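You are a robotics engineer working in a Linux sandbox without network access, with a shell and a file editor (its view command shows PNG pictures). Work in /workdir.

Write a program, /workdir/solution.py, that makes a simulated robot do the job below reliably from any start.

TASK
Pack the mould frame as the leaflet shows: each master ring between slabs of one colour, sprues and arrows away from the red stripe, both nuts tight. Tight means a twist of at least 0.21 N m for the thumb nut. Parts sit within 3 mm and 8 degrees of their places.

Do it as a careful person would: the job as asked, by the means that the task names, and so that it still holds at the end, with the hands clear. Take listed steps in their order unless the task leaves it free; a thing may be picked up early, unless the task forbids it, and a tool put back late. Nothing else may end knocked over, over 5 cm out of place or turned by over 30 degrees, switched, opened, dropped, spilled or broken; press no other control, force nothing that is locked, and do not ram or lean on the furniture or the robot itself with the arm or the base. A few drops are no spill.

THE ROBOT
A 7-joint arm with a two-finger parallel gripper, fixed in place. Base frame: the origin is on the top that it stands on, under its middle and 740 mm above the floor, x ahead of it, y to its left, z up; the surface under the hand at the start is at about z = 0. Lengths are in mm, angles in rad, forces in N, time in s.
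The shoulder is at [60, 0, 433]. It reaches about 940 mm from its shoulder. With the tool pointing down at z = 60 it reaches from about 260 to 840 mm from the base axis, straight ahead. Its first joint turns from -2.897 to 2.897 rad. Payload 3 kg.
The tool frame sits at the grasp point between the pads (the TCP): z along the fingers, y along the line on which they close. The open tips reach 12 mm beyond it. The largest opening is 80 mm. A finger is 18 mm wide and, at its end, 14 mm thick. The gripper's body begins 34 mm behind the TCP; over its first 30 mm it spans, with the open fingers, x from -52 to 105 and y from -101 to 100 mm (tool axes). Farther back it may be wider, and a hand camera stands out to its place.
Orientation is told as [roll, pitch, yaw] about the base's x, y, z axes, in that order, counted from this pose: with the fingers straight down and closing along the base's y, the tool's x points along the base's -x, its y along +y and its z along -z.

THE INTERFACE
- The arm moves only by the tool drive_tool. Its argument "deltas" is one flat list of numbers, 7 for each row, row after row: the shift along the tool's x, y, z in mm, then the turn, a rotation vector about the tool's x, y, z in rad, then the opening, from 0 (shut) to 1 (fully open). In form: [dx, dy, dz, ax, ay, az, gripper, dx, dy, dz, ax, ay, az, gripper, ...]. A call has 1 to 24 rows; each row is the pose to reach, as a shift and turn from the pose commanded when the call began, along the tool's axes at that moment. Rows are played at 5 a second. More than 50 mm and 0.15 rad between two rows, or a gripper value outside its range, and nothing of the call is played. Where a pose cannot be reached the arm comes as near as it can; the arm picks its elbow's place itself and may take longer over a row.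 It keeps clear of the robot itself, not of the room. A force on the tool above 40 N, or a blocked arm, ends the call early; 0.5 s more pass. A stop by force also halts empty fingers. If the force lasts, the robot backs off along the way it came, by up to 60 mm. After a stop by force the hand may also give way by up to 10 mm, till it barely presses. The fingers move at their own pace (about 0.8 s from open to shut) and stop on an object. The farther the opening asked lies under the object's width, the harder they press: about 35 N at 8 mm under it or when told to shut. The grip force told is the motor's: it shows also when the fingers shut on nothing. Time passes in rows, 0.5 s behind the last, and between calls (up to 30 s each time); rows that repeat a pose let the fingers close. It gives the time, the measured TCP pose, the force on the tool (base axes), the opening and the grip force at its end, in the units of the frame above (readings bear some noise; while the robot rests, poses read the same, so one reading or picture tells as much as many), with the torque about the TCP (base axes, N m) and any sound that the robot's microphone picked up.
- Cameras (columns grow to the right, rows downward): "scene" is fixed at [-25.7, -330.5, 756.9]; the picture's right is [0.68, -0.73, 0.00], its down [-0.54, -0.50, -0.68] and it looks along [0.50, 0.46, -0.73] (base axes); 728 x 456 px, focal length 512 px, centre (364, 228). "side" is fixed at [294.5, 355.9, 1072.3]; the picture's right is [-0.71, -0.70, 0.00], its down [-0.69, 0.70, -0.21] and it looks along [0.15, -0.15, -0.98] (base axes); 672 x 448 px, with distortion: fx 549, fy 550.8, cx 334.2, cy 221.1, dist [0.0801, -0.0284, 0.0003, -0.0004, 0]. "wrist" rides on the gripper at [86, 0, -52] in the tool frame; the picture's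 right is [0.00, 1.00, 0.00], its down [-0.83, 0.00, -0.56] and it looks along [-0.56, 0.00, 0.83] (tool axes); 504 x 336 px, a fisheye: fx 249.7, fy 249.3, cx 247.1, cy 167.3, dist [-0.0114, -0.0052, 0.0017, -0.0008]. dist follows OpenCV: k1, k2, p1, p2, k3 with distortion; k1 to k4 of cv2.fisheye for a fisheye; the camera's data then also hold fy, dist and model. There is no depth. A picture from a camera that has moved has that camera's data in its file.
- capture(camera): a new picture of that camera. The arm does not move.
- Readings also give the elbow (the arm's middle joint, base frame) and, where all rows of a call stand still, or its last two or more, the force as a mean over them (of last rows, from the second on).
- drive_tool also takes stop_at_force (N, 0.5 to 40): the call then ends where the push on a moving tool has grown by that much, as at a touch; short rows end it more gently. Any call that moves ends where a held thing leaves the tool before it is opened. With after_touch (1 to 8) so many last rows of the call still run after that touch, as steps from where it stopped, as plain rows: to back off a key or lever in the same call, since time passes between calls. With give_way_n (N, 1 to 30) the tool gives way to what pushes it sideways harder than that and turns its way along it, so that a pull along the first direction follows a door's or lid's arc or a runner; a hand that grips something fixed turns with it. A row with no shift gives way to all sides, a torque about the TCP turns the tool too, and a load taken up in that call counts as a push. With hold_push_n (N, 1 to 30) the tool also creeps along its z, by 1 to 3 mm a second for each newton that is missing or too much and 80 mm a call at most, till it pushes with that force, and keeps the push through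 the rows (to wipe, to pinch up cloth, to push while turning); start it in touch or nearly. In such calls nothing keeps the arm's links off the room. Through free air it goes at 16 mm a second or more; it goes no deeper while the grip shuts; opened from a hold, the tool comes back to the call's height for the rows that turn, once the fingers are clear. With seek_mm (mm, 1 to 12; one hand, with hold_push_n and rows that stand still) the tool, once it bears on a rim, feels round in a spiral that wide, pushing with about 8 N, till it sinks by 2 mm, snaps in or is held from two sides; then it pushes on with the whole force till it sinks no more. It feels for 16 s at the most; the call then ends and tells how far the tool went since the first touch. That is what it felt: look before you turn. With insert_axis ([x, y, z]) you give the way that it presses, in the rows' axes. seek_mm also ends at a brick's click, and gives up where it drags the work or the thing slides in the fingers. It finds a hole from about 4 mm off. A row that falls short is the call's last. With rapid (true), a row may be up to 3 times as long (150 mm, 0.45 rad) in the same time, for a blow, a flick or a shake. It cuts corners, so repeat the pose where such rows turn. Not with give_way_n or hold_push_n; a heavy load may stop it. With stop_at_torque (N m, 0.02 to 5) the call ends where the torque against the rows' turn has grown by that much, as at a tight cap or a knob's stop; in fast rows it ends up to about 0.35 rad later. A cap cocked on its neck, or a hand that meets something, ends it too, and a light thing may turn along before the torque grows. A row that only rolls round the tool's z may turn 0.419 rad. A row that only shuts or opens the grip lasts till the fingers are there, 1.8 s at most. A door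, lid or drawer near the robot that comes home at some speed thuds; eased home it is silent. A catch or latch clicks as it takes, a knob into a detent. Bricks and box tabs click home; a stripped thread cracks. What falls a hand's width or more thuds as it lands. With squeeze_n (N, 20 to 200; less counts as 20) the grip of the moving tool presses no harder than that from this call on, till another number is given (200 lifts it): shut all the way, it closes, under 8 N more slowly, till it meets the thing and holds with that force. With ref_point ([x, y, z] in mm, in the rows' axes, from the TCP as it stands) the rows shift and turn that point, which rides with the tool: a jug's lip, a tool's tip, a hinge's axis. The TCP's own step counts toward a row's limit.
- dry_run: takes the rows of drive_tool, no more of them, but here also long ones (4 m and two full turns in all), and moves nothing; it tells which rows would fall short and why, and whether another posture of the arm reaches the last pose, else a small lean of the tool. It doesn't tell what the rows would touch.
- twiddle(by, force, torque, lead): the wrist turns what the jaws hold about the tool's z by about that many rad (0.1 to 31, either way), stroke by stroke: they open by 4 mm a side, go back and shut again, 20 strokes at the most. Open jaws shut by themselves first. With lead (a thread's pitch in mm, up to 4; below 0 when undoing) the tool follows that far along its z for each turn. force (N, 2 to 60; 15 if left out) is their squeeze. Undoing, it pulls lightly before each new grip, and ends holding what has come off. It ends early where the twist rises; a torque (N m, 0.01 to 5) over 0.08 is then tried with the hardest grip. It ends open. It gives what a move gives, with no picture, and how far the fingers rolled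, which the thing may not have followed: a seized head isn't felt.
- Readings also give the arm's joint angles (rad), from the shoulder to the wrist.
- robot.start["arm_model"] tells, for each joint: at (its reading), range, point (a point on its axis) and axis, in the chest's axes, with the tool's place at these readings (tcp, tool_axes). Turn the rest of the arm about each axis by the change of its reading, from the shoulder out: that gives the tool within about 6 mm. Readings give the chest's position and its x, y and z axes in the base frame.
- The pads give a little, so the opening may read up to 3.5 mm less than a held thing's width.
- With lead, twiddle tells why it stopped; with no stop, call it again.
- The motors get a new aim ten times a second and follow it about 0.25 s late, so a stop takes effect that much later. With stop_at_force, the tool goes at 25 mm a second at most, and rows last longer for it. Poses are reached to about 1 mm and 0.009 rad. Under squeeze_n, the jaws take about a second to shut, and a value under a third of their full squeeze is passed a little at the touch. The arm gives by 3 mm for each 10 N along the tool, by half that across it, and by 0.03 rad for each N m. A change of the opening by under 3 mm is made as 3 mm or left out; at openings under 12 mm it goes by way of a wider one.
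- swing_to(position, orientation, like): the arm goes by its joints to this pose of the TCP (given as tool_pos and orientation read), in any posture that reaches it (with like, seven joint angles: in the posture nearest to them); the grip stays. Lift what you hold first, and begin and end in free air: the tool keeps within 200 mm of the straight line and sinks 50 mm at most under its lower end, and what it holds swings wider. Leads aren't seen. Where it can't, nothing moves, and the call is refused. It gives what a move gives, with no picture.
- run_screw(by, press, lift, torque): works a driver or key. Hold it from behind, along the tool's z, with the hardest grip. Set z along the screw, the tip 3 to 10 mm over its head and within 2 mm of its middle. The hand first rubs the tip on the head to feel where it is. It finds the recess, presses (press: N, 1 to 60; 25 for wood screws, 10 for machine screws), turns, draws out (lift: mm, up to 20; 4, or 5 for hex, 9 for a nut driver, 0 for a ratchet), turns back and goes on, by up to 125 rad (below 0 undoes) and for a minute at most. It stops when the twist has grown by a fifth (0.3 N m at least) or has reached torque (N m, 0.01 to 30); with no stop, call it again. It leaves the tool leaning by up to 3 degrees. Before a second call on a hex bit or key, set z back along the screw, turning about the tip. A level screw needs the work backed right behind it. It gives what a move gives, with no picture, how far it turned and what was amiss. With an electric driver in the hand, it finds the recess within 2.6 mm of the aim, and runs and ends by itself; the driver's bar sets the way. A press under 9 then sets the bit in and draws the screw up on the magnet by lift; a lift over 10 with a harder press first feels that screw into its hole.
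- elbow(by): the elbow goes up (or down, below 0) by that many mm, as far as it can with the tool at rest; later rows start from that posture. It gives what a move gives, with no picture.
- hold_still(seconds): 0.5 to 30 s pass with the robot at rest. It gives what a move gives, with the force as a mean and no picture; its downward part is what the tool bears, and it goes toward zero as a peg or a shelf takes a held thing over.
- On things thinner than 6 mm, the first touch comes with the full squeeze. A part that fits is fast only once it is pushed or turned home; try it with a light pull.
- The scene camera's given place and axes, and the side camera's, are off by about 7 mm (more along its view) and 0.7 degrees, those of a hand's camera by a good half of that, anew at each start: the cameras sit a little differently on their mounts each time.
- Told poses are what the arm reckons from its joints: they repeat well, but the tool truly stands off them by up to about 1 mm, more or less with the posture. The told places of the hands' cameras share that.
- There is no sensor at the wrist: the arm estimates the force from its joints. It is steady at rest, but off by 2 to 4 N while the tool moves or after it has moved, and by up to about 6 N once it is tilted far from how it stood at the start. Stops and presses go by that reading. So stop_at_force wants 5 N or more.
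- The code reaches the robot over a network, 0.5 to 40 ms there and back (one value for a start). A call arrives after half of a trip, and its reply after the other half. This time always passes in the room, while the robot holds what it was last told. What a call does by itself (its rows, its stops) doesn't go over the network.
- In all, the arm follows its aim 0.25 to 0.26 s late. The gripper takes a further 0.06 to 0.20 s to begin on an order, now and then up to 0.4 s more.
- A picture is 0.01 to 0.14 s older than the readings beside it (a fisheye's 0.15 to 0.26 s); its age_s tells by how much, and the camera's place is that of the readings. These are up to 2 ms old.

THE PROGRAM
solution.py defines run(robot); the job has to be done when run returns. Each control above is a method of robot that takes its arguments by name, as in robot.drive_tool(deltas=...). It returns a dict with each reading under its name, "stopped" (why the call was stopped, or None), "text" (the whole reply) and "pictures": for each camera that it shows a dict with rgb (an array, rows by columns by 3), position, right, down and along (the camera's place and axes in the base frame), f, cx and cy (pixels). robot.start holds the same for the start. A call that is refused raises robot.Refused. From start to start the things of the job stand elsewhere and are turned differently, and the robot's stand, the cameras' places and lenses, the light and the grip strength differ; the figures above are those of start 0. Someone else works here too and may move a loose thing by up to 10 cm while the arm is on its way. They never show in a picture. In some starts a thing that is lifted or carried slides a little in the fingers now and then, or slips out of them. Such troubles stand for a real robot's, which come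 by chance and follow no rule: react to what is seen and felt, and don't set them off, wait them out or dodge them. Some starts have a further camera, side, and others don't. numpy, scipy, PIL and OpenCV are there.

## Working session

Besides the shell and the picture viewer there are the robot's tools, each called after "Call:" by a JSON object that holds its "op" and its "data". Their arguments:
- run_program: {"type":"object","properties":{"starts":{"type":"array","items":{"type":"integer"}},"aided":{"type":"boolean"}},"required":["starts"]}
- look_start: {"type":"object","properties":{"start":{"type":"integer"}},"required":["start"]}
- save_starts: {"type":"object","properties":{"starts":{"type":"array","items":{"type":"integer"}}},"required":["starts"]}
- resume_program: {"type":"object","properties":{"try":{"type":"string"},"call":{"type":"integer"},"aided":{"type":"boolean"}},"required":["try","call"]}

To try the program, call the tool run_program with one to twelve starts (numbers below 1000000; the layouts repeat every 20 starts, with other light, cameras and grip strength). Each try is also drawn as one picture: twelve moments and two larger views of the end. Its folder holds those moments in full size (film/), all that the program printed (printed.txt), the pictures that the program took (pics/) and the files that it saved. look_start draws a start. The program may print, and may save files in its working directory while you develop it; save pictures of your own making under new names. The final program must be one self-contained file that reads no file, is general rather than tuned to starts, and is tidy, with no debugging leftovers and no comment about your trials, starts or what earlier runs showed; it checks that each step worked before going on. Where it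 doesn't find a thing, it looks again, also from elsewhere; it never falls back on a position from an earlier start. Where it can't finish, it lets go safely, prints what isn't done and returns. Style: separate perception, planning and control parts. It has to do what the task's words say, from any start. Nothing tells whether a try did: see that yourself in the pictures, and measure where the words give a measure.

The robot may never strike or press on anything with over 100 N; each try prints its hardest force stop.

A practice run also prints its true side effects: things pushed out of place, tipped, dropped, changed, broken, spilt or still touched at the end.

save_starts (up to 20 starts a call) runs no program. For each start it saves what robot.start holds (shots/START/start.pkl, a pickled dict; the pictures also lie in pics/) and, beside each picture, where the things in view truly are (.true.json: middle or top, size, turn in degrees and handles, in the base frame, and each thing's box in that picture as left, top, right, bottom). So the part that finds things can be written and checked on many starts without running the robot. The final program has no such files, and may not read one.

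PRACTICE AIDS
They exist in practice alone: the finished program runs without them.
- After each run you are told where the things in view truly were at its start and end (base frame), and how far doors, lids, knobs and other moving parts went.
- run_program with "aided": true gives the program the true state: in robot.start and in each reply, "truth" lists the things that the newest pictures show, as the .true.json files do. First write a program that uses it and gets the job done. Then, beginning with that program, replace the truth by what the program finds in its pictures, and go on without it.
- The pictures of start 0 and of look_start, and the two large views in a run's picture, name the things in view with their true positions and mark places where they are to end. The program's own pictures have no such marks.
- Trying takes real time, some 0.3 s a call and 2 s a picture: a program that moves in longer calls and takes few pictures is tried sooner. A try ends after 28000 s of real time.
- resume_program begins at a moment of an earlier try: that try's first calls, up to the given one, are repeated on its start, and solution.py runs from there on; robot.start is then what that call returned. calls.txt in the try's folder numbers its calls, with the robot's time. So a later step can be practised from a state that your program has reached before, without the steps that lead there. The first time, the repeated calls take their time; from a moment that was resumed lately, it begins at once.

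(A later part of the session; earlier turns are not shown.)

```bash
cd /workdir && cat src/20_perception.py
```

```text
# ======================================================================================
# Perception
# ======================================================================================

# Tints as (log R/G, log B/G) counted from the bench's wood.
TINTS = {"wood": (0, 0), "grey": (-0.16, 0.24), "pink": (0.32, 0.47), "orange": (0.2, -0.11),
         "blue": (-0.54, 0.51), "brass": (0.08, -0.4), "red": (0.65, 0.2)}


class Mount:
    """Where the hand camera sits on the tool, and how far off the told place it truly is."""

    def __init__(self):
        self.pairs = []
        self.correction = np.eye(4)
        self.on_tool, self.bias = np.eye(4), np.zeros(3)

    def note(self, tool, camera):
        """Takes a told tool pose and camera pose; they differ by the mount and a steady bias."""
        self.pairs.append((tool, camera))
        rows = [np.c_[t[:3, :3], np.eye(3)] for t, _ in self.pairs] + [np.c_[np.zeros((3, 3)), np.diag([0.1, 0.1, 9])]]
        gaps = [c[:3, 3] - t[:3, 3] for t, c in self.pairs] + [np.zeros(3)]
        found = np.linalg.lstsq(np.vstack(rows), np.hstack(gaps), rcond=None)[0]
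        axes = Rotation.from_matrix([t[:3, :3].T @ c[:3, :3] for t, c in self.pairs]).mean()
        self.on_tool, self.bias = rigid(axes.as_matrix(), found[:3]), found[3:]


class View:
    """One picture with its camera. A hand camera's view has a mount and the grip's opening."""

    def __init__(self, picture, mount=None, opening=80.0):
        self.lens, self.mount, self.opening = picture, mount, opening
        axes = Rotation.from_matrix(np.array([picture[k] for k in ("right", "down", "along")]).T)
        self.told = rigid(axes.as_matrix(), picture["position"])
        self.image = cv2.GaussianBlur(np.asarray(picture["rgb"], np.float32), (0, 0), 0.7)
        self.heeded = np.pad(np.ones(np.subtract(self.image.shape[:2], 8), np.float32), 4)
        self._colours = self._slopes = None

    def without(self, pixels, radius):
        """The same view, but blind round these pixels."""
        view = copy.copy(self)
        view.heeded = self.heeded.copy()
        for pixel in np.int32(pixels.round()).tolist():
            cv2.circle(view.heeded, pixel, radius, 0, -1)
        return view

    @property
    def tool(self):
        return pose(*-self.mount.bias) @ self.told @ inverse(self.mount.on_tool)

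    @property
    def camera(self):
        return pose(*-self.mount.bias) @ self.told @ self.mount.correction if self.mount else self.told

    def pixels(self, local):
        """Pixels of points given in the camera's frame."""
        lens = self.lens
        x, y, z = local[..., 0], local[..., 1], np.maximum(local[..., 2], 1e-3)
        k = lens.get("dist", np.zeros(5))
        if lens.get("model") == "fisheye":
            r = np.hypot(x, y) + 1e-9
            a = np.arctan2(r, z)
            scale = a * np.polyval([*k[3::-1], 1], a * a) / r
            x, y = x * scale, y * scale
        else:
            x, y = np.clip(x / z, -9, 9), np.clip(y / z, -9, 9)
            rr = np.minimum(x * x + y * y, 1.5)
            scale = np.polyval([k[4], k[1], k[0], 1], rr)
            x, y = (x * scale + 2 * k[2] * x * y + k[3] * (rr + 2 * x * x),
                    y * scale + 2 * k[3] * x * y + k[2] * (rr + 2 * y * y))
        return np.stack([lens["f"] * x + lens["cx"], lens.get("fy", lens["f"]) * y + lens["cy"]], axis=-1)

    def project(self, points):
        return self.pixels(carry(inverse(self.camera), points))

    def shows(self, points):
        """Which points lie in the picture and not behind the hand."""
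        u, v = np.moveaxis(self.project(points).round().astype(int), -1, 0)
        seen = self.heeded[v.clip(0, self.heeded.shape[0] - 1), u.clip(0, self.heeded.shape[1] - 1)] > 0
        if self.mount:
            seen &= np.hypot(u - self.lens["cx"], v - self.lens["cy"]) < 1.07 * self.lens["f"]
            to_tool = inverse(self.tool)
            eye = (to_tool @ self.camera)[:3, 3]
            rays = carry(to_tool, points) - eye + 1e-9
            for low, high in finger_boxes(self.opening - 1) + [((-30, -101, -90), (24, 101, -35))]:
                a, b = (low - eye) / rays, (high - eye) / rays
                enter, leave = np.minimum(a, b).max(axis=-1), np.maximum(a, b).min(axis=-1)
                seen &= ~((enter < leave) & (enter < 1) & (leave > 0))
        return seen

    @property
    def colours(self):
        """For each colour's name, how surely each pixel has it."""
        if self._colours is None:
            level = np.log(self.image + 4)
            tint = np.dstack([level[..., 0] - level[..., 1], level[..., 2] - level[..., 1]])
            wood, sample = np.array([0.18, -0.27]), tint[::4, ::4].reshape(-1, 2)
            for width in (0.16, 0.1, 0.07, 0.05):
                near = sample[np.linalg.norm(sample - wood, axis=1) < width]
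                wood = np.median(near, axis=0) if len(near) > 200 else wood
            misfit = np.array([np.linalg.norm(tint - wood - t, axis=-1) for t in TINTS.values()], np.float32)
            weight = np.exp((misfit.min(axis=0) - misfit) / 0.04)
            self._colours = dict(zip(TINTS, weight / weight.sum(axis=0)))
        return self._colours

    @property
    def slopes(self):
        """The colour gradient's products xx, xy and yy."""
        if self._slopes is None:
            gx, gy = (cv2.Sobel(self.image, cv2.CV_32F, *way, scale=1 / 8) for way in ((1, 0), (0, 1)))
            products = np.dstack([(gx * gx).sum(axis=2), (gx * gy).sum(axis=2), (gy * gy).sum(axis=2)])
            self._slopes = cv2.GaussianBlur(products, (0, 0), 0.8)
        return self._slopes


def sample(image, pixels, how=cv2.INTER_LINEAR):
    """The image at a two-dimensional array of pixels."""
    pixels = pixels.astype(np.float32)
    return cv2.remap(image, pixels[..., 0], pixels[..., 1], how)


class Thing:
    """A part at a pose. `support` is the share of its edges that the last picture confirmed."""

    def __init__(self, model, place, support=0.0):
        self.model, self.pose, self.support = model, place, support

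    @property
    def points(self):
        return carry(self.pose, self.model.points)

    @property
    def middle(self):
        return carry(self.pose, (self.model.low + self.model.high) / 2)

    @property
    def is_level(self):
        return tilt_of(self.pose) < 0.02

    @property
    def has_heading(self):
        return self.model.period > 0 or np.sin(tilt_of(self.pose)) > 0.1

    def grounded(self):
        """The thing raised or lowered till it touches the bench."""
        foot = self.pose[2, 3] if self.is_level else self.points[:, 2].min()
        return Thing(self.model, raised(self.pose, -foot))

    def tipped(self, tilt):
        """The thing tipped about its middle, on or back the way it leans, to this tilt."""
        axis = unit(np.cross((0, 0, 1), self.pose[:3, 2]))
        return Thing(self.model, about(self.middle, turn(*axis * (tilt - tilt_of(self.pose)))) @ self.pose)

    def turned_over(self):
        return Thing(self.model, self.pose @ pose(z=self.model.low[2] + self.model.high[2]) @ turn(y=np.pi))

    def plan_distance(self, points):
        return self.model.plan_distance(carry(inverse(self.pose), points))

    def gap(self, points):
        """How far points lie, seen from above, outside the box round the thing."""
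        back = pose(yaw=-yaw_of(self.pose))
        corners = carry(back @ self.pose, list(itertools.product(*zip(self.model.low, self.model.high))))[:, :2]
        return box_distance(carry(back, points)[..., :2], corners.min(axis=0), corners.max(axis=0))


def in_sight(view, place, rows, screens):
    """Those rows of points or edges, told in the frame `place`, that neither the hand nor the things hide."""
    rows = rows[view.shows(carry(place, rows[:, :3]))]
    for thing in screens:
        if apart(thing.pose, place) < thing.model.radius + np.abs(rows).max(initial=0) + 70:
            back = inverse(thing.pose)
            rows = rows[~thing.model.hides(carry(back @ place, rows[:, :3]), carry(back, view.camera[:3, 3]))]
    return rows


def visible_edges(view, thing, others=()):
    """The thing's edges (own frame) that the view shows, with their pixels and normals there."""
    edges = thing.model.edges(carry(inverse(thing.pose), view.camera[:3, 3]))
    edges = in_sight(view, thing.pose, edges, (thing, *others))
    pixels = view.project(carry(thing.pose, edges[:, :3]))
    along = unit(view.project(carry(thing.pose, edges[:, :3] + 0.2 * edges[:, 3:])) - pixels)
    return edges[:, :3], pixels, along[:, ::-1] * [1, -1]


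class Matches:
    """The picture's edges, to a fraction of a pixel, that lie within `reach` of a thing's."""

    def __init__(self, view, thing, reach, others=()):
        points, pixels, normals = visible_edges(view, thing, others)
        self.view, self.expected = view, len(points)
        offsets, strength = self.search(view, pixels, normals, reach) if len(points) else np.zeros((2, 0))
        found = strength > 3.5
        self.points, self.normals = points[found], normals[found]
        self.pixels = (pixels + offsets[:, None] * normals)[found]
        self.weights = np.minimum(strength[found] / 14, 1)

    @staticmethod
    def search(view, pixels, normals, reach):
        steps = np.arange(-reach - 1, reach + 1.01, 0.5)
        lines = pixels[:, None] + steps[:, None] * normals[:, None]
        along = (normals[:, ::-1] * [1, -1])[:, None]
        profile = np.mean([sample(view.image, lines + k * along, cv2.INTER_CUBIC) for k in (-1.2, 0, 1.2)], axis=0)
        slope = np.linalg.norm(profile[:, 2:] - profile[:, :-2], axis=2)
        peaks = (slope[:, 1:-1] > slope[:, :-2]) & (slope[:, 1:-1] >= slope[:, 2:])
        merit = slope[:, 1:-1] * peaks * np.exp(-(steps[2:-2] / reach) ** 2)
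        row, best = np.arange(len(pixels)), merit.argmax(axis=1) + 1
        a, b, c = (slope[row, best + k] for k in (-1, 0, 1))
        offsets = steps[best + 1] + np.clip(0.25 * (a - c) / np.minimum(a - 2 * b + c, -1e-6), -0.5, 0.5)
        return offsets, b * peaks.any(axis=1)

    def errors(self, in_camera):
        """Pixel errors if the thing has this pose in the camera's frame."""
        return ((self.view.pixels(carry(in_camera, self.points)) - self.pixels) * self.normals).sum(axis=1)

    def confirmed(self, place):
        close = np.abs(self.errors(inverse(self.view.camera) @ place)) < 0.8
        return np.sqrt(self.weights[close]).sum()


def solve(errors, weights, start, spread, scale):
    """Robust least squares. `spread` is each unknown's likely size; 0 holds it fixed."""
    x, free = start.copy(), np.flatnonzero(spread)
    spread = np.asarray(spread, float)[free]
    for _ in range(3):
        now = errors(x)
        slopes = np.array([(errors(x + 1e-4 * np.eye(len(x))[k]) - now) * 1e4 for k in free]).T
        change = np.zeros(len(free))
        for _ in range(4):
            trust = weights / (1 + ((now + slopes @ change) / scale) ** 2) / 0.6 ** 2
            change = -np.linalg.solve(slopes.T @ (trust[:, None] * slopes) + np.diag(spread ** -2),
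                                      slopes.T @ (trust * now) + x[free] / spread ** 2)
        x[free] += change
    return x


LYING, ANYHOW = (20, 20, 0, 0, 0, 0.5), (3, 3, 3, 0.2, 0.2, 0.2)


def refine(views, thing, spread=LYING, others=(), pivot=None):
    """Fits a thing to the pictures' edges. `spread` is told along the axes of the pose `pivot`, else of the bench."""
    pivot = pose(*thing.pose[:3, 3]) if pivot is None else pivot
    before, after = [inverse(view.camera) @ pivot for view in views], inverse(pivot) @ thing.pose
    step, place = np.zeros(6), thing.pose
    spread = np.multiply(spread, [1, 1, 1, 1, 1, thing.has_heading])
    for reach in (3, 2, 1.5):
        sights = [Matches(view, Thing(thing.model, place), reach, others) for view in views]
        weights = np.hstack([matches.weights for matches in sights])
        if len(weights) < 8:
            return Thing(thing.model, thing.pose)
        step = solve(lambda s: np.hstack([m.errors(eye @ motion(s) @ after) for m, eye in zip(sights, before)]),
                     weights, step, spread, reach / 4)
        place = pivot @ motion(step) @ after
    return Thing(thing.model, place, sum(m.confirmed(place) for m in sights) / max(sum(m.expected for m in sights), 20))


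def edge_merit(slopes, pixels, normals):
    """For each row of pixels, how well the picture has edges with these normals there (0 to 1)."""
    (xx, xy, yy), (nx, ny) = np.moveaxis(sample(slopes, pixels), -1, 0), np.moveaxis(normals, -1, 0)
    across = np.maximum(nx * nx * xx + 2 * nx * ny * xy + ny * ny * yy, 0)
    slope = np.maximum(np.sqrt(across) - np.sqrt(np.maximum(xx + yy - across, 0)), 0)
    return (slope / (slope + 8)).mean(axis=1)


def colour_merit(view, colours, in_camera, fill):
    """For each pose in the camera's frame, the share of a part's points that lie on their colour."""
    shares = [sample(colours[colour], view.pixels(carry_each(in_camera, points))).mean(axis=1)
              for colour, points in fill.items() if len(points)]
    return sum(shares) / len(fill)


def best_of(view, thing, places, others=()):
    """Of poses near the thing's, the one whose edges and colours lie best on the picture's."""
    points, _, normals = visible_edges(view, thing, others)
    if len(points) < 8:
        return thing
    local, every = inverse(view.camera) @ np.array(places), len(points) // 130 + 1
    fill = {colour: in_sight(view, thing.pose, spots, others) for colour, spots in thing.model.fill.items()}
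    merit = edge_merit(view.slopes, view.pixels(carry_each(local, points[::every])), normals[::every])
    merit += colour_merit(view, view.colours, local, fill) / 2
    return Thing(thing.model, places[int(merit.argmax())])


def locate(view, thing, within=4.0, turned=0.06, others=(), spread=LYING):
    """Finds a thing that lies near a guessed pose."""
    grain = max(1.6 * np.linalg.norm(view.camera[:3, 3] - thing.pose[:3, 3]) / view.lens["f"], within / 8)
    shifts = np.linspace(-within, within, 2 * int(np.ceil(within / grain)) + 1)
    count = int(np.ceil(turned * thing.model.radius / grain / 1.5)) if thing.has_heading else 0
    yaws = np.linspace(-turned, turned, 2 * count + 1) if count else [0]
    places = [about(thing.pose[:3, 3], pose(x, y, 0, yaw)) @ thing.pose
              for x, y, yaw in itertools.product(shifts, shifts, yaws)]
    return refine([view], best_of(view, thing, places, others), spread, others)


def colour_plan(model, points):
    """For each colour, which points (own frame) have it when the part is seen from above."""
    plan = {}
    for body in model.bodies:
        plan[body.colour] = plan.get(body.colour, False) | (body.plan_distance(points) < 0)
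    for shape, colour in model.paint:
        plan[colour] = shape.distance(points) < 0
    return plan


def guesses(view, model, middle, radius, count, known=(), foot=0.0):
    """Poses round `middle` at which the picture has the part's colours, the best first."""
    cell = float(np.clip(model.radius / 30, 1.2, 3))
    ground = grid(radius + model.radius, cell, foot + model.level) + [*middle[:2], 0]
    pixels, seen = view.project(ground), view.shows(ground)
    patch = grid(model.radius + 10, cell)
    maps = {colour: sample(view.colours[colour], pixels) * seen for colour in colour_plan(model, patch)}
    period = np.pi if model in SLABS else model.period
    yaws = np.arange(0, period, 4 * cell / model.radius) if period else [0.0]
    merit, turns = np.full(seen.shape, -1, np.float32), np.zeros(seen.shape)
    for yaw in yaws:
        points = carry(pose(yaw=-yaw), patch)
        gap = model.plan_distance(points)
        around = (gap > 3) & (gap < 10)
        scores = [cv2.filter2D(maps[colour], -1, (area / area.sum() - around / around.sum()).astype(np.float32),
                               borderType=cv2.BORDER_CONSTANT) for colour, area in colour_plan(model, points).items()]
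        score = (np.mean(scores, axis=0) + np.min(scores, axis=0)) / 2
        turns[score > merit] = yaw
        merit = np.maximum(merit, score)
    for thing in known:
        merit[(thing.plan_distance(ground) < 3) | (np.linalg.norm(ground[..., :2] - thing.pose[:2, 3], axis=-1) < 20)] = -1
    merit[np.linalg.norm(ground[..., :2] - middle[:2], axis=-1) > radius] = -1
    found = []
    while len(found) < count and merit.max() > 0.2:
        best = np.unravel_index(merit.argmax(), merit.shape)
        found.append(pose(*ground[best][:2], foot, turns[best]))
        merit[np.linalg.norm(ground - ground[best], axis=-1) < 1.7 * model.high[:2].min()] = -1
    return found


def colour_match(view, thing):
    """How well the thing has its colours and differs from what is round it (0 to 1)."""
    model = thing.model
    cell = max(1.0, model.radius / 30)
    plan = grid(model.radius + 10, cell, model.level).reshape(-1, 3)
    gap = model.plan_distance(plan)
    areas = {colour: [plan[shape.distance(plan) < -1]] for shape, colour in model.paint}
    for body in model.bodies:
        areas.setdefault(body.colour, []).append(body.spots(cell))

    def share(colour, points, least):
        points = carry(thing.pose, points)
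        seen = view.shows(points)
        return sample(view.colours[colour], view.project(points[seen])[None]).mean() if seen.mean() > least else 0.0

    around = plan[(gap > 4) & (gap < 10)]
    return np.mean([share(colour, np.vstack(spots), 0.4) - share(colour, around, 0) for colour, spots in areas.items()])


def is_there(view, thing):
    colour, least = colour_match(view, thing), 0.62 if thing.model in SLABS else 0.4
    return colour > 0.25 and thing.support > least and thing.support + colour / 2 > 0.88


def sureness(view, thing):
    """How well a view bears out a thing where it is expected. With small parts the colour counts more."""
    return thing.support + colour_match(view, thing) * (0.3 if thing.model.span < 60 else 0.1)


def alike(things, model):
    return [thing for thing in things if thing.model.bodies is model.bodies]


def look_alikes(model):
    """The models, with their turns, that colours alone don't tell from this one."""
    if model in SLABS:
        return [(slab, yaw) for slab in SLABS if slab.bodies is model.bodies for yaw in (0, np.pi)]
    return [(model, 0)]


def detect(view, model, middle, radius, count=1, known=()):
    """The parts that look like this kind round `middle`, but for known ones; the surest first."""
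    found = []
    for guess in guesses(view, model, middle, radius, count + 2, known):
        fits = [locate(view, Thing(m, guess @ pose(yaw=yaw)), 6, 5 / m.radius) for m, yaw in look_alikes(model)]
        best = max(fits, key=lambda thing: thing.support)
        if is_there(view, best) and all(apart(best.pose, t.pose) > 10 for t in found):
            found.append(best)
    return sorted(found, key=lambda thing: -thing.support)


def find_leaflet(view, base):
    """Points on the leaflet that stands behind the base plate: its rim is paler than the bench beside it."""
    rim = LEAFLET.rim(0, 14)
    rim = rim[rim[:, 1] < 100]
    out = np.cross(rim[:, 3:], (0, 0, 1))
    options = itertools.product(range(-120, 121, 4), range(120, 300, 3), (-0.04, -0.02, 0, 0.02, 0.04))
    places = np.array([base @ pose(x, y, 0, yaw) for x, y, yaw in options])

    def paleness(points):
        return np.log(sample(view.image[..., 2], view.project(carry_each(places, points))) + 4)

    inside = np.maximum(*(paleness(carry(LEAFLET_LEAN, rim[:, :3] - gap * out)) for gap in (3, 6)))
    outside = np.maximum(*(paleness(carry(LEAFLET_LEAN, rim[:, :3]) + gap * out) for gap in (4, 12)))
    contrast = np.clip(inside - outside, -0.2, 0.2).mean(axis=1)
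    if contrast.max() < 0.13:
        return np.zeros((0, 3))
    place = places[contrast > 0.93 * contrast.max()].mean(axis=0)
    log('leaflet', inverse(base) @ place, contrast.max())  # DBG
    card = Prism(LEAFLET, 0, 1, "paper")
    return carry(place @ LEAFLET_LEAN, np.vstack([card.rims(5)[:, :3], card.spots(8)]))


def find_in_hand(view, part, others):
    """Finds a held part that may have slid down between the fingers."""
    firm = (0.5, 0.5, 0.3, 0.003, 0.006, 0.02)
    unmoved = refine([view], part, firm, others, pivot=view.tool)
    slid = [refine([view], Thing(part.model, raised(part.pose, -depth)), (0.3, 0.5, 2, *firm[3:]), others, pivot=view.tool)
            for depth in np.arange(1, min(part.model.high[2], 20), 2.0)]
    best = max(slid, key=lambda thing: thing.support)
    log('inhand', inverse(part.pose) @ unmoved.pose, unmoved.support, inverse(part.pose) @ best.pose, best.support, 'SLID' * int(best.support > unmoved.support + 0.1))  # DBG
    return best if best.support > max(unmoved.support + 0.1, 0.4) else unmoved


class Traces:
    """What several views show of a kind of part, leaving out what known things and the leaflet account for."""

    def __init__(self, views, model, known, leaflet, chance):
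        self.model, self.chance, self.rims = model, chance, chance.permutation(model.rims)[:110]
        self.views, self.colours = [], [self.open_colours(view, known) for view in views]
        for view, colours in zip(views, self.colours):
            view = view.without(view.project(leaflet), 6)
            for share in colours.values():
                share *= view.heeded
            self.views.append(view.without(np.vstack([visible_edges(view, thing, known)[1] for thing in known]), 3))
        self.slopes = [view.slopes * view.heeded[..., None] for view in self.views]

    def open_colours(self, view, known):
        """The part's colours in a view. On known things of these colours they count less, or not at all."""
        colours = {colour: view.colours[colour].copy() for colour in self.model.fill}
        for thing in known:
            hull = cv2.convexHull(np.int32(view.project(thing.points).round()))
            covered = cv2.fillConvexPoly(np.zeros_like(view.heeded), hull, 1) > 0
            for colour in colours.keys() & thing.model.fill.keys():
                colours[colour][covered] = colours[colour][covered].clip(0, 0.7 * (colour != "brass"))
        return colours

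    def proposals(self, last, radius, count):
        """Random poses: some with the part on spots that have its colour in all views, some round its last pose."""
        model, chance, colour = self.model, self.chance, self.model.bodies[-1].colour
        space = np.vstack([grid(radius, 3, z) for z in range(2, 60, 3)]) + [*last[:2, 3], 0]
        shares = [sample(colours[colour], view.project(space)) for view, colours in zip(self.views, self.colours)]
        weights = np.mean(shares, axis=0, dtype=float).ravel() ** 7 + 1e-9
        spots = chance.choice(space.reshape(-1, 3), count, p=weights / weights.sum())
        askew = Rotation.from_rotvec(chance.normal(size=(count, 3)) * chance.random((count, 1)) * (0.2 + 10 / model.span))
        resting = np.c_[chance.choice(model.rests, count), chance.uniform(0, 2 * np.pi, count)]
        turns = askew * Rotation.from_euler("yz", resting)
        spread = poses_of(turns, spots - turns.apply(chance.choice(model.fill[colour], count)))
        near = np.c_[last[:2, 3] + chance.normal(0, 70, (count, 2)) * chance.random((count, 1)), 56 * chance.random(count) ** 1.5]
        return np.vstack([spread, poses_of(askew * Rotation.from_matrix(last[:3, :3]), near)])

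    def merit(self, places, blur=0.3):
        """For each pose, how well the views bear it out (up to 1)."""
        total = np.minimum(carry_each(places, self.rims[:, :3])[..., 2].min(axis=1) + 1, 0) / (30 + 30 * blur)
        weight = len(self.rims) / (len(self.rims) + 50)
        for view, colours, slopes in zip(self.views, self.colours, self.slopes):
            local = inverse(view.camera) @ places
            pixels = view.pixels(carry_each(local, self.rims[:, :3]))
            along = unit(view.pixels(carry_each(local, self.rims[:, :3] + self.rims[:, 3:])) - pixels)
            total += weight * edge_merit(cv2.GaussianBlur(slopes, (0, 0), blur), pixels, along[..., ::-1] * [1, -1])
            total += (1 - weight) * colour_merit(view, colours, local, self.model.fill)
        return total / len(self.views)

    def climb(self, places):
        """Improves the best of the poses by ever smaller random steps in ever sharper views. Gives a few that differ."""
        middle, sizes = (self.model.low + self.model.high) / 2, np.geomspace(3 + self.model.span / 18, 0.8, 24)
        merits = self.merit(places, sizes[0] / 3)
        for size, count in zip(sizes, np.geomspace(300, 8, len(sizes)).astype(int)):
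            places = self.distinct(places[np.argsort(-merits)], count, max(3, size))
            steps = self.chance.normal(size=(3000 // len(places), len(places), 6))
            steps *= size * self.chance.random(steps.shape) ** 2
            steps[0] = 0
            turns = Rotation.from_rotvec(steps.reshape(-1, 6)[:, 3:] * 3 / self.model.span)
            changes = poses_of(turns, steps.reshape(-1, 6)[:, :3] + middle - turns.apply(middle))
            trials = places @ changes.reshape(len(steps), -1, 4, 4)
            merits = self.merit(trials.reshape(-1, 4, 4), size / 3).reshape(len(steps), -1)
            places, merits = trials[merits.argmax(axis=0), np.arange(len(places))], merits.max(axis=0)
        return places

    def distinct(self, places, count, by):
        """The first so many of the poses that differ from those before them."""
        marks = carry_each(places, np.array([[0, 0, 0], [0, 0, 20], [0, 20 * (self.model.period > 0), 0]]))
        kept, free = [], np.ones(len(places), bool)
        while free.any() and len(kept) < count:
            kept.append(free.argmax())
            free &= np.abs(marks - marks[kept[-1]]).max(axis=(1, 2)) > by
        return places[kept]


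def floors_under(point, known):
    """The heights of the bench and of the level faces of known things at this place."""
    return [0.0] + [thing.pose[2, 3] + body.top for thing in known if thing.is_level for body in thing.model.bodies
                    if isinstance(body, Prism) and body.outline.distance(carry(inverse(thing.pose), point)) < 0]


def settle(views, thing, known):
    """Fits a thing to the views in any pose, but takes one in which it can rest where that fits about as well."""
    best = refine(views, thing, ANYHOW, known)
    resting = best.tipped(best.model.nearest_rest(tilt_of(best.pose)))
    options = [(raised(resting.grounded().pose, floor), 0, 0.75) for floor in floors_under(best.middle, known)]
    for place, rise, share in options + [(resting.pose, 3, 0.9)]:
        guess = Thing(thing.model, place)
        if np.abs(guess.points - best.points).max() < 3.5:
            fit = refine(views, guess, (3, 3, rise, 0, 0, 0.2), known)
            if fit.support > share * best.support:
                return fit
    return best


def find_stray(views, model, last, hunches, known, leaflet, chance):
    """Finds a part round its last pose or at a hunch, however it lies: also tipped over, on or against other things."""
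    traces = Traces(views, model, known, leaflet, chance)
    places = traces.climb(traces.proposals(last, 170, 8000))
    options = [Thing(m, place @ pose(yaw=yaw)) for place in (*places, *hunches) for m, yaw in look_alikes(model)]
    options += [option.turned_over() for option in options]
    fits = [refine(traces.views, option, ANYHOW, known) for option in options
            if tilt_of(option.pose) < max(1.6, model.rests[-1] + 0.03)]
    log('strays', [(_fmt(t.pose), _fmt(t.support), _fmt(m)) for t, m in zip(fits, traces.merit(np.array([t.pose for t in fits])))][::-1][:8])  # DBG
    merits = traces.merit(np.array([fit.pose for fit in fits]))
    best, merit = max(zip(fits, merits), key=lambda option: option[0].support + 3 * option[1])
    part = settle(views, best if tilt_of(best.pose) < 1 else Thing(model, best.pose), known)
    if not model.period:
        part.pose = pose(*part.pose[:3, 3], np.arctan2(part.pose[1, 2], part.pose[0, 2])) @ turn(y=tilt_of(part.pose))
    for view in views: log('stray', part.model.name, part.pose, part.support, best.support, traces.merit(best.pose[None])[0], np.mean([colour_merit(v, c, (inverse(v.camera) @ best.pose)[None], model.fill) for v, c in zip(views, traces.colours)]), pic=(view, [part, Thing(PIN, last)]))  # DBG
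    return [part] if best.support > 0.5 and merit > 0.35 else []


def calibrate(mount, views, things):
    """Corrects the hand camera's mount and the things' poses so that all views agree."""
    spread = [4, 4, 4, 0.01, 0.01, 0.01] + [20, 20, 0.3, 0, 0, 0.3] * len(things)
    spread += [0.2, 0.2, 0.2, 0, 0, 0] * len(views)
    start, steps = [thing.pose for thing in things], np.zeros(len(spread))
    told = [view.camera @ inverse(mount.correction) for view in views]
    for within in (6, 2):
        sights = []
        for (v, view), (t, thing) in itertools.product(enumerate(views), enumerate(things)):
            seen = locate(view, thing, within, 0.015, spread=(5, 5, 3, 0.01, 0.01, 0.02))
            if seen.support > 0.4:
                sights.append((v, t, Matches(view, seen, 1.5)))
        if not sights:
            return np.inf

        def errors(x):
            frames = [motion(step) for step in x.reshape(-1, 6)]
            eyes = [inverse(jitter @ camera @ frames[0]) for jitter, camera in zip(frames[1 + len(things):], told)]
            return np.hstack([matches.errors(eyes[v] @ start[t] @ frames[1 + t]) for v, t, matches in sights])

        for scale in (3, 0.4):
            steps = solve(errors, np.hstack([matches.weights for _, _, matches in sights]), steps, spread, scale)
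        mount.correction = motion(steps[:6])
        for t, thing in enumerate(things):
            thing.pose = start[t] @ motion(steps[6 + 6 * t:12 + 6 * t])
    return float(np.median(np.abs(errors(steps))))
```

```bash
cd /workdir && cat src/30_planning.py
```

```text
# ======================================================================================
# Planning
# ======================================================================================

DOWN = turn(y=np.pi)                          # the tool's axes with the fingers straight down
FOLDED = 222.0                                # how near the wrist may come to the shoulder


def lean_of(tool):
    """The rotation vector that tips the fingers from straight down to where they point."""
    return unit(np.cross((0, 0, -1), tool[:3, 2])) * (np.pi - tilt_of(tool))


def heading_of(tool):
    """The tool's yaw without its lean."""
    return yaw_of(turn(*-lean_of(tool)) @ tool)


class Reach:
    """Which tool poses the arm can take, and at which joint angles."""

    def __init__(self, start):
        model, chest = start["arm_model"], np.array(start["chest position"])
        self.points, self.axes = model["point"] + chest, unit(np.array(model["axis"]))
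        self.angles = np.array(model["at"])
        self.tool = rigid(Rotation.from_matrix(np.transpose(model["tool_axes"])).as_matrix(), model["tcp"] + chest)
        self.shoulder, elbow, wrist = self.points[[1, 3, 5]]
        self.upper_arm, self.forearm = np.linalg.norm([elbow - self.shoulder, wrist - elbow], axis=1)
        x, y, z = carry(inverse(self.tool), wrist)
        self.crank, self.hand = np.hypot(x, y), -z
        self.roll_middle, self.roll_half = -np.mean(model["range"][6]), np.ptp(model["range"][6]) / 2
        self.least_bend = self.bend(self.tool) - self.angles[5] + model["range"][5][0]

    def radius(self, point):
        return np.linalg.norm(point[:2] - self.shoulder[:2])

    def bearing(self, point):
        return np.arctan2(point[1] - self.shoulder[1], point[0] - self.shoulder[0])

    def outward(self, tool, by):
        """The pose shifted away from the arm's column, if `by` is over 0."""
        return pose(*unit(tool[:2, 3] - self.shoulder[:2]) * max(0, by)) @ tool

    def roll(self, tool):
        """How far the last joint is from the middle of its range."""
        return wrap(yaw_of(tool) - self.bearing(carry(tool, (0, 0, -self.hand))) - self.roll_middle)

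    def span(self, tool):
        """The distance from the shoulder to the wrist."""
        x, y, z = carry(inverse(tool), self.shoulder)
        return np.hypot(np.hypot(x, y) - self.crank, z + self.hand)

    def bend(self, tool):
        """How far the hand is bent inward from the line of the forearm."""
        head = carry(tool, (0, 0, -self.hand))
        lean = np.arctan2(unit(head[:2] - self.shoulder[:2]) @ tool[:2, 2], -tool[2, 2])
        out, down = self.radius(head) - self.crank * np.cos(lean), self.shoulder[2] - head[2] + self.crank * np.sin(lean)
        cosine = (out ** 2 + down ** 2 + self.forearm ** 2 - self.upper_arm ** 2) / (2 * self.forearm * np.hypot(out, down))
        return np.arctan2(out, down) - np.arccos(min(cosine, 1)) - lean

    def slack(self, tool):
        """The room that is left to the nearest limit; below 0 the pose is out of reach."""
        span, off_column = self.span(tool), self.radius(carry(tool, (0, 0, -self.hand))) - 225
        wrist = min(100 * (self.roll_half - 0.12 - abs(self.roll(tool))), 300 * (self.bend(tool) - self.least_bend) - 5)
        return min(self.upper_arm + self.forearm - 3 - span, span - FOLDED, off_column, wrist)

    def tool_at(self, angles):
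        frame = np.eye(4)
        turns = Rotation.from_rotvec(self.axes * (angles - self.angles)[:, None]).as_matrix()
        for axes, point in zip(turns, self.points):
            frame = frame @ rigid(axes, point - axes @ point)
        return frame @ self.tool

    def posture(self, tool, like=None):
        """The joint angles for a tool pose: near the given ones, else with the elbow upright."""
        if like is None:
            like = np.array([self.bearing(tool[:, 3]), 0.7, 0, 2.0, 0, 0.4, -self.roll(tool) - self.roll_middle])
        angles, scale, twists = like.copy(), np.array([1, 1, 1, 300, 300, 300]), [2, 4]
        for _ in range(12):
            back = inverse(self.tool_at(angles))
            slopes = np.array([scale * step_of(back @ self.tool_at(angles + d)) * 1e3 for d in np.eye(7) / 1e3]).T
            gaps = np.r_[scale * step_of(back @ tool), 30 * (like - angles)[twists]]
            change = np.linalg.lstsq(np.vstack([slopes, 30 * np.eye(7)[twists]]), gaps, rcond=None)[0]
            angles += change * 0.4 / max(0.4, np.abs(change).max())
        return angles


def clearance(tool, opening, obstacles):
    """The least distance of the hand from the obstacles' points."""
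    points = carry(inverse(tool), obstacles)
    points = points[np.abs(points[:, :2]).max(axis=1) < 140]
    return min(box_distance(points, *box).min(initial=30) for box in finger_boxes(opening) + HAND_BOXES)


def lowest(tool, boxes):
    corners = [corner for low, high in boxes for corner in itertools.product(*zip(low, high))]
    return carry(tool, corners)[:, 2].min()


def clears_bench(tool, opening):
    return lowest(tool, finger_boxes(opening)) > 0.4 and lowest(tool, HAND_BOXES) > 4


def hold_at(x, y, tips, yaw, lean=0.0):
    """The tool's pose over a point, with the finger tips at the height `tips`."""
    return pose(x, y, tips + TIP * np.cos(lean) + 9 * abs(np.sin(lean)), yaw) @ DOWN @ turn(y=lean)


class Grasp:
    """The tool's pose in a part's frame, with the width between the pads."""

    def __init__(self, tool, width, cost=0.0, spare=10.0):
        self.tool, self.width, self.cost, self.opening = tool, width, cost, min(80.0, width + spare)


ACROSS, ALONG, ALL_ROUND = (np.pi / 2, -np.pi / 2), (0, np.pi), np.radians(np.arange(0, 360, 15))
NUT_GRIP, NUT_WIDTH = 4.0, 29.5               # the height of the finger tips on a nut, and their gap


def fitting_grasps(model):
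    """The grasps with which a part can be put in its place."""
    if model is PIN:
        leans = np.radians(np.arange(-24, 25, 6))
        return [Grasp(hold_at(0, 0, 18, yaw, lean), 7.5) for yaw in ALL_ROUND for lean in leans]
    if model is NUT:
        return [Grasp(hold_at(0, 0, NUT_GRIP, yaw), NUT_WIDTH) for yaw in ALL_ROUND]
    if model is FRAME:
        return [Grasp(hold_at(0, 0, 2, yaw), 69.8) for yaw in ACROSS]
    if model is PLATE:
        return [Grasp(hold_at(0, 0, 9, yaw), 60) for yaw in ACROSS]
    if model is RING:
        holds = [(1.8, yaw + skew, 22.2, 4 * abs(skew)) for yaw in ACROSS for skew in (-0.6, -0.3, 0, 0.3, 0.6)]
    else:
        holds = [(4, yaw, 44.9, 0) for yaw in ACROSS] + [(4, yaw, 60.8, 2) for yaw in ALONG]
    return [Grasp(hold_at(0, 0, tips, yaw), width, cost + (10 - spare) / 3, spare)
            for tips, yaw, width, cost in holds for spare in (10, 6)]


def fetching_grasps(model):
    """The grasps with which a part can be shifted to where it is easier to take."""
    if model is PIN:
        return fitting_grasps(model)
    if model is NUT:
        holds = [(0, 0, tips, yaw, NUT_WIDTH, tips / 2, 10) for yaw in ALL_ROUND for tips in (4, 10)]
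    elif model is FRAME:
        bars = [(0, y, 69.8, abs(y) / 3) for y in (-18, -9, 0, 9, 18)]
        bars += [(-29, 0, 11.8, 2), (29, 0, 11.8, 2), (-96, 0, 30, 6), (96, 0, 30, 6)]
        holds = [(x, y, 2, yaw, width, cost, 10) for x, y, width, cost in bars for yaw in ACROSS]
    elif model is PLATE:
        holds = [(0, 0, 9, yaw, 60, 0, 10) for yaw in ACROSS] + [(0, 0, 9, yaw, 13, 2, 10) for yaw in ALONG]
    elif model is RING:
        holds = [(0, 0, tips, yaw + skew, 22.2, abs(skew) + tips, 8)
                 for yaw in ACROSS for skew in np.linspace(-0.75, 0.75, 7) for tips in (1.8, 5.5)]
        holds += [(0, 12.7, 1.2, yaw, 47.6, 5, 8) for yaw in ALONG] + [(0, 29, 1.2, yaw, 8, 7, 10) for yaw in ACROSS]
    else:
        sides = [(0, y, yaw, 44.9) for y in (-24, -12, 0, 12, 24) for yaw in ACROSS]
        sides += [(x, 0, yaw, 60.8) for x in (-17, -9, 0, 9, 17) for yaw in ALONG]
        holds = [(x, y, tips, yaw + skew, width, abs(x + y) / 6 + tips + 25 * abs(skew), 10 + 40 * abs(skew))
                 for x, y, yaw, width in sides for tips, skew in ((2, 0), (7, 0), (2, -0.25), (2, 0.25))]
    leans = np.radians(np.arange(-20, 41, 5))
    return [Grasp(hold_at(x, y, tips, yaw, lean), *rest) for x, y, tips, yaw, *rest in holds for lean in leans]


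def turning_grasps(part):
    """The level grasps along its y with which a part that has tipped over can be turned back."""
    pivots = {PIN: [((0, 0, z), 7.5, abs(z - 19) / 12) for z in (7, 19, 31)],
              NUT: [((0, 0, 11), NUT_WIDTH, 1)], RING: [((0, 12.7, 4.5), 47.6, 1)],
              **dict.fromkeys(SLABS, [((x, 0, 7), 60.8, abs(x) / 10) for x in (-12, 0, 12)])}
    on_pads = ((0, 4), (0, 9), (-4, 8), (4, 8), (-6.5, 10), (6.5, 10))
    upright = rigid(part.pose[:3, :3].T, 0) @ pose(yaw=yaw_of(part.pose))
    turns = [upright @ pose(yaw=yaw) @ DOWN @ turn(y=lean) for yaw in ALONG for lean in np.radians(range(-36, 55, 3))]
    return [Grasp(pose(*pivot) @ axes @ pose(-u, 0, -v), width, cost + np.hypot(u, v) / 2)
            for pivot, width, cost in pivots.get(part.model, ()) for axes in turns for u, v in on_pads]


def end_grasps(part):
    """The grasps on the foot and the top of a part that lies on its side, also with the pads' very corners."""
    length = part.model.high[2]
    ways = itertools.product(np.radians(np.arange(0, 360, 5)), ACROSS, (0, -5, 5, -8, 8, -9.7, 9.7), (9, 10.3, 11.6))
    return [Grasp(pose(0, 0, length / 2, yaw) @ turn(x=side) @ pose(-u, 0, -v), length, u * u / 12 + 2 * v - 6, 8)
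            for yaw, side, u, v in ways]


def any_grasps(part):
    """All grasps that suit the way in which a part lies."""
    grasps = fetching_grasps(part.model)
    if part.model in SLABS and tilt_of(part.pose) > 2:
        for grasp in grasps:
            grasp.tool = inverse(part.pose) @ part.turned_over().pose @ grasp.tool
    return grasps if part.is_level else grasps + turning_grasps(part) + end_grasps(part)


def turned_back(part):
    """The part on the bench, turned towards upright as far as one grasp allows.

    A pin stands on either end, and a ring sinks flat from half way.
    """
    rest = part.model.nearest_rest(tilt_of(part.pose))
    swing = np.radians(76 if part.model is NUT else 82)
    tilts = {PIN: (0, np.pi), RING: [np.pi / 4]}.get(part.model, [max(0, rest - swing)])
    return [part.tipped(tilt).grounded() for tilt in tilts if rest]


def ways_to_turn(part):
    """The part's pose; for a part that lies on its head, one for each way in which it can be turned back."""
    if tilt_of(part.pose) < 3.1:
        return [part.pose]
    yaws = np.add(yaw_of(part.pose), ALONG if part.model.period else ALL_ROUND[::2])
    return [pose(*part.pose[:3, 3], yaw) @ turn(y=part.model.rests[-1]) for yaw in yaws]


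def keeping_clear(grasps, parts):
    """The grasps with which the hand keeps off the bench for at least one of the parts' poses."""
    return [grasp for grasp in grasps if any(clears_bench(part.pose @ grasp.tool, grasp.opening) for part in parts)]


def equal_poses(model, place):
    """The poses in which the part looks as it does in this one."""
    return [place @ pose(yaw=yaw) for yaw in np.arange(0, 2 * np.pi - 0.01, model.period or np.pi / 12)]


class Step:
    """A part and its seat on the base plate.

    Counted from the seat, the part is lined up at `hover` and comes to rest at `rest`,
    and the finger tips have to stay over `rim`.
    """

    def __init__(self, model, seat, hover, rim, rest=0.0):
        self.model, self.seat, self.hover, self.rim, self.rest = model, seat, hover, rim, rest


def packing_steps():
    first, second, top = BASE_TOP, BASE_TOP + LAYER, BASE_TOP + 2 * LAYER
    over_studs, thread = STUD_TOP + 3, 6 * PITCH
    return ([Step(PIN, pose(x, y, 5, -0.7 * np.sign(x)), 12, 9) for x, y in BUSHES]
            + [Step(FRAME, pose(z=first), over_studs - first, 0)]
            + [Step(bed, pose(x, 0, first), 15, LAYER) for bed, x in zip(BEDS, WINDOWS)]
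            + [Step(RING, pose(x, CAVITY_Y, second - 4.5), 8, 4.5) for x in WINDOWS]
            + [Step(FRAME, pose(z=second), over_studs - second, 4.5)]
            + [Step(cover, pose(x, 0, second), 15, LAYER) for cover, x in zip(COVERS, WINDOWS)]
            + [Step(PLATE, pose(z=top), over_studs - top, 0)]
            + [Step(NUT, pose(x, y, top + PLATE_THICK), over_studs - top - PLATE_THICK, 0, thread) for x, y in STUDS])


def is_seated(part, seat, proud):
    """Whether a part is in its seat, or at most so far over it."""
    x, y, z = part.middle - Thing(part.model, seat).middle
    turned = wrap(yaw_of(part.pose) - yaw_of(seat), part.model.period) if part.model.period else 0
    return np.hypot(x, y) < 2.5 and -2 < z < proud and abs(turned) < 0.1 and tilt_of(part.pose) < 0.08 + proud / 50


class Planner:
    def __init__(self, reach):
        self.reach = reach
        self.area = np.float32([reach.shoulder[:2]])          # the outline of what is known to be bench
        self.barred = []                                      # the tool's poses in grasps that have just failed

    def note_bench(self, point):
        self.area = cv2.convexHull(np.float32([*self.area, point[:2]]))[:, 0]

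    def off_bench(self, point):
        return -cv2.pointPolygonTest(self.area, point[:2].tolist(), True)

    def cost(self, tool, opening, obstacles):
        """How awkward a tool pose is; infinite where it is out of reach or would collide."""
        slack = min(self.reach.slack(tool), self.reach.slack(raised(tool, 40)))
        if slack < 0 or not clears_bench(tool, opening) or self.off_bench(carry(tool, (0, 0, -self.reach.hand))) > 110:
            return np.inf
        room = clearance(tool, opening, obstacles)
        return np.inf if room < 1 else 30 / (slack + 5) + 12 / (room + 1)

    def is_barred(self, tool):
        changes = (inverse(tool) @ other for other in self.barred)
        return any(np.linalg.norm(c[:3, 3]) < 6 and abs(c[1, 1]) > 0.9 and c[2, 2] > 0.98 for c in changes)

    def ranked(self, grasps, part, obstacles):
        """The grasps that are possible, with their costs, the best first."""
        options = []
        for grasp in grasps:
            tool = part.pose @ grasp.tool
            cost = np.inf if self.is_barred(tool) else self.cost(tool, grasp.opening, obstacles)
            options.append((cost + grasp.cost + 12 * (np.pi - tilt_of(tool)), grasp))
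        return sorted((option for option in options if option[0] < np.inf), key=lambda option: option[0])

    def grasp_to_fit(self, part, seat, obstacles):
        """The cost of the best grasp to bring a part to its seat, that grasp, and the part's pose there."""
        best = (np.inf, None, None)
        if not part.is_level:
            return best
        for taking, grasp in self.ranked(fitting_grasps(part.model), part, obstacles)[:14]:
            for place in equal_poses(part.model, seat):
                tool = place @ grasp.tool
                off_front = abs(wrap(yaw_of(tool) - yaw_of(seat) - np.pi / 2))
                rolled = abs(self.reach.roll(tool) - self.reach.roll(part.pose @ grasp.tool))
                cost = taking + off_front + rolled / 3
                if cost < best[0]:
                    cost += self.cost(raised(tool, 10), grasp.width + 6, obstacles) / 2
                    best = min(best, (cost, grasp, place), key=lambda option: option[0])
        return best

    def free_places(self, part, obstacles, raised_floor):
        """The part at free places on the bench, or on a thing that serves as a floor; the nearest first."""
        changes = itertools.product(grid(342, 18).reshape(-1, 3), ALL_ROUND[::3] - np.pi)
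        for shift, yaw in sorted(changes, key=lambda change: np.linalg.norm(change[0]) + 80 * abs(change[1])):
            middle = part.middle + shift
            if self.off_bench(middle) < 0 and 290 < self.reach.radius(middle) < 740:
                foot = raised_floor.model.level if raised_floor and raised_floor.gap(middle) < -18 else 0
                there = Thing(part.model, about(part.middle, pose(*shift[:2], foot, yaw)) @ part.pose)
                beside = obstacles[(obstacles[:, 2] > foot + 1) & (obstacles[:, 2] < 101)]
                if there.gap(beside).min() > max(12, 30 - part.model.radius):
                    yield there

    def is_handy(self, part, seat, obstacles):
        """Whether a part at this pose is easy to take to its seat."""
        grasp = self.grasp_to_fit(part, seat, obstacles)[1]
        return grasp is not None and self.cost(part.pose @ grasp.tool, grasp.opening, obstacles) < 3

    def grasp_to_fetch(self, part, seat, obstacles, raised_floor, turning):
        """A grasp and a free pose at which the part is turned more upright, or else is easier to take; or None."""
        def first_easy(options, there):
            return next((g for g in options if self.cost(there.pose @ g.tool, g.opening, obstacles) < 4), None)

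        resting = part.tipped(part.model.nearest_rest(tilt_of(part.pose))).grounded()
        goals = turned_back(part) if turning else [resting]
        grasps = [grasp for _, grasp in self.ranked(keeping_clear(any_grasps(part), goals), part, obstacles)]
        onward = keeping_clear(keeping_clear(turning_grasps(resting), turned_back(resting)), [resting])
        for goal in goals:
            suited = keeping_clear(grasps, [goal])[:12]
            for there in self.free_places(goal, obstacles, raised_floor) if suited else ():
                grasp = first_easy(suited, there)
                if grasp and (turning or first_easy(onward, there) or self.is_handy(there, seat, obstacles)):
                    return grasp, there.pose
        return None

    def drag(self, part, obstacles):
        """Two poses of the shut fingers: on top of a part, and where they have drawn it into the open; or None."""
        points, options = part.points, []
        walls = obstacles[obstacles[:, 2] > points[:, 2].min() + 3]

        def openness(shift):
            gaps = [Thing(part.model, pose(*share * shift) @ part.pose).gap(walls).min() for share in (0.3, 1)]
            return np.minimum(gaps, 20).sum() - abs(self.reach.radius(part.middle + shift) - 500) / 10

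        shift = max((carry(pose(yaw=yaw), (35, 0, 0)) for yaw in ALL_ROUND), key=openness)
        tops = points[points[:, 2] > points[:, 2].max() - 0.7]
        for top, yaw, aside in itertools.product(tops[::len(tops) // 12 + 1], ALL_ROUND, (0, -6, 6)):
            tool = hold_at(*top[:2], top[2] - 1.5, yaw) @ pose(aside)
            ends = tool, pose(*shift) @ tool
            off_middle = np.linalg.norm(np.cross(top - part.middle, unit(shift))[2])
            options.append((sum(self.cost(end, 1, obstacles) for end in ends) + (abs(aside) + off_middle) / 4, ends))
        cost, ends = min(options, key=lambda option: option[0])
        return ends if cost < np.inf else None

    def viewpoint(self, target, height, obstacles, yaw, avoid=()):
        """A tool pose, near this yaw but not near those to avoid, from which the hand camera sees a point well."""
        options = []
        slants = (0.45, 0.3, 0.6, 0.1, 0.75, -0.1)
        for turned, slant, aside, lift in itertools.product(ALL_ROUND - np.pi, slants, (0, -0.5, 0.5), (0, 50, 110, 180)):
            eye = height + lift + 52 - target[2]
            tool = pose(*target[:2], height + lift, yaw + turned) @ pose(86 - eye * np.tan(slant), eye * aside) @ DOWN
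            repeated = sum(abs(wrap(yaw + turned - yaw_of(other))) < 1.3 for other in avoid)
            options.append((abs(turned) + 3 * abs(slant - 0.45) + 4 * abs(aside) + lift / 40 + 8 * repeated, tool))
        for _, tool in sorted(options, key=lambda option: option[0]):
            if self.reach.slack(tool) > 15 and clearance(tool, 80, obstacles) > 12:
                return tool
        return None

    def between(self, a, b, share):
        """A pose on the way from a to b that keeps the last joint within its range."""
        spin = wrap(heading_of(b) - heading_of(a))
        wanted = self.reach.roll(b) - self.reach.roll(a) + self.reach.bearing(b[:, 3]) - self.reach.bearing(a[:, 3])
        spin += 2 * np.pi * np.round((wanted - spin) / (2 * np.pi)) * (abs(spin) > 0.2)
        axes = turn(*(1 - share) * lean_of(a) + share * lean_of(b)) @ pose(yaw=heading_of(a) + share * spin) @ DOWN
        return rigid(axes[:3, :3], a[:3, 3] + share * (b[:3, 3] - a[:3, 3]))

    def swing(self, tool, angles, goal, obstacles):
        """Poses over the tool and over the goal between which the arm can go by its joints, and its last angles."""
        for height in range(100, 420, 40):
            ends = [at_height(end, max(end[2, 3], height)) for end in (tool, goal)]
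            first, last = self.reach.posture(ends[0], angles), self.reach.posture(ends[1])
            way = [self.reach.tool_at(first + share * (last - first)) for share in np.linspace(0, 1, 25)[1:-1]]
            if all(lowest(p, finger_boxes(80) + HAND_BOXES) > 62 and clearance(p, 80, obstacles) > 12 for p in way):
                return ends[0], ends[1], last
        return None

    def safe_height(self, tool, load, obstacles):
        """The least height at which the tool, and a load in the tool's frame, pass over this place."""
        height = 75.0
        if load:
            carried = Thing(load.model, tool @ load.pose)
            standing = obstacles[len(STAND):]
            under = standing[carried.gap(standing) < 22, 2].max(initial=16 if load.model.radius < 60 else 42)
            height = under + 12 + tool[2, 3] - carried.points[:, 2].min()
        while height < 330 and clearance(at_height(tool, height), 80, obstacles) < 8:
            height += 10
        return height

    def route(self, a, b, load, obstacles):
        """Waypoints from a to b that stay low but clear, and keep off the arm's column."""
        reach = self.reach
        turned = max(abs(reach.roll(b) - reach.roll(a)), np.linalg.norm(lean_of(b) - lean_of(a)))
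        count = int(max(apart(a, b) / 30, turned / 0.26)) + 1
        way = [self.between(a, b, k / count) for k in range(count + 1)]
        least = min(280.0, reach.radius(a[:, 3]), reach.radius(b[:, 3]))
        way = [reach.outward(tool, least - reach.radius(tool[:, 3])) for tool in way]
        heights = [a[2, 3]] + [self.safe_height(tool, load, obstacles) for tool in way[1:-1]] + [b[2, 3]]
        way = [at_height(tool, max(heights[max(k - 1, 0):k + 2])) for k, tool in enumerate(way)]
        return [reach.outward(tool, 1.3 * (FOLDED - 5 - reach.span(tool))) for tool in way] + [b]
```

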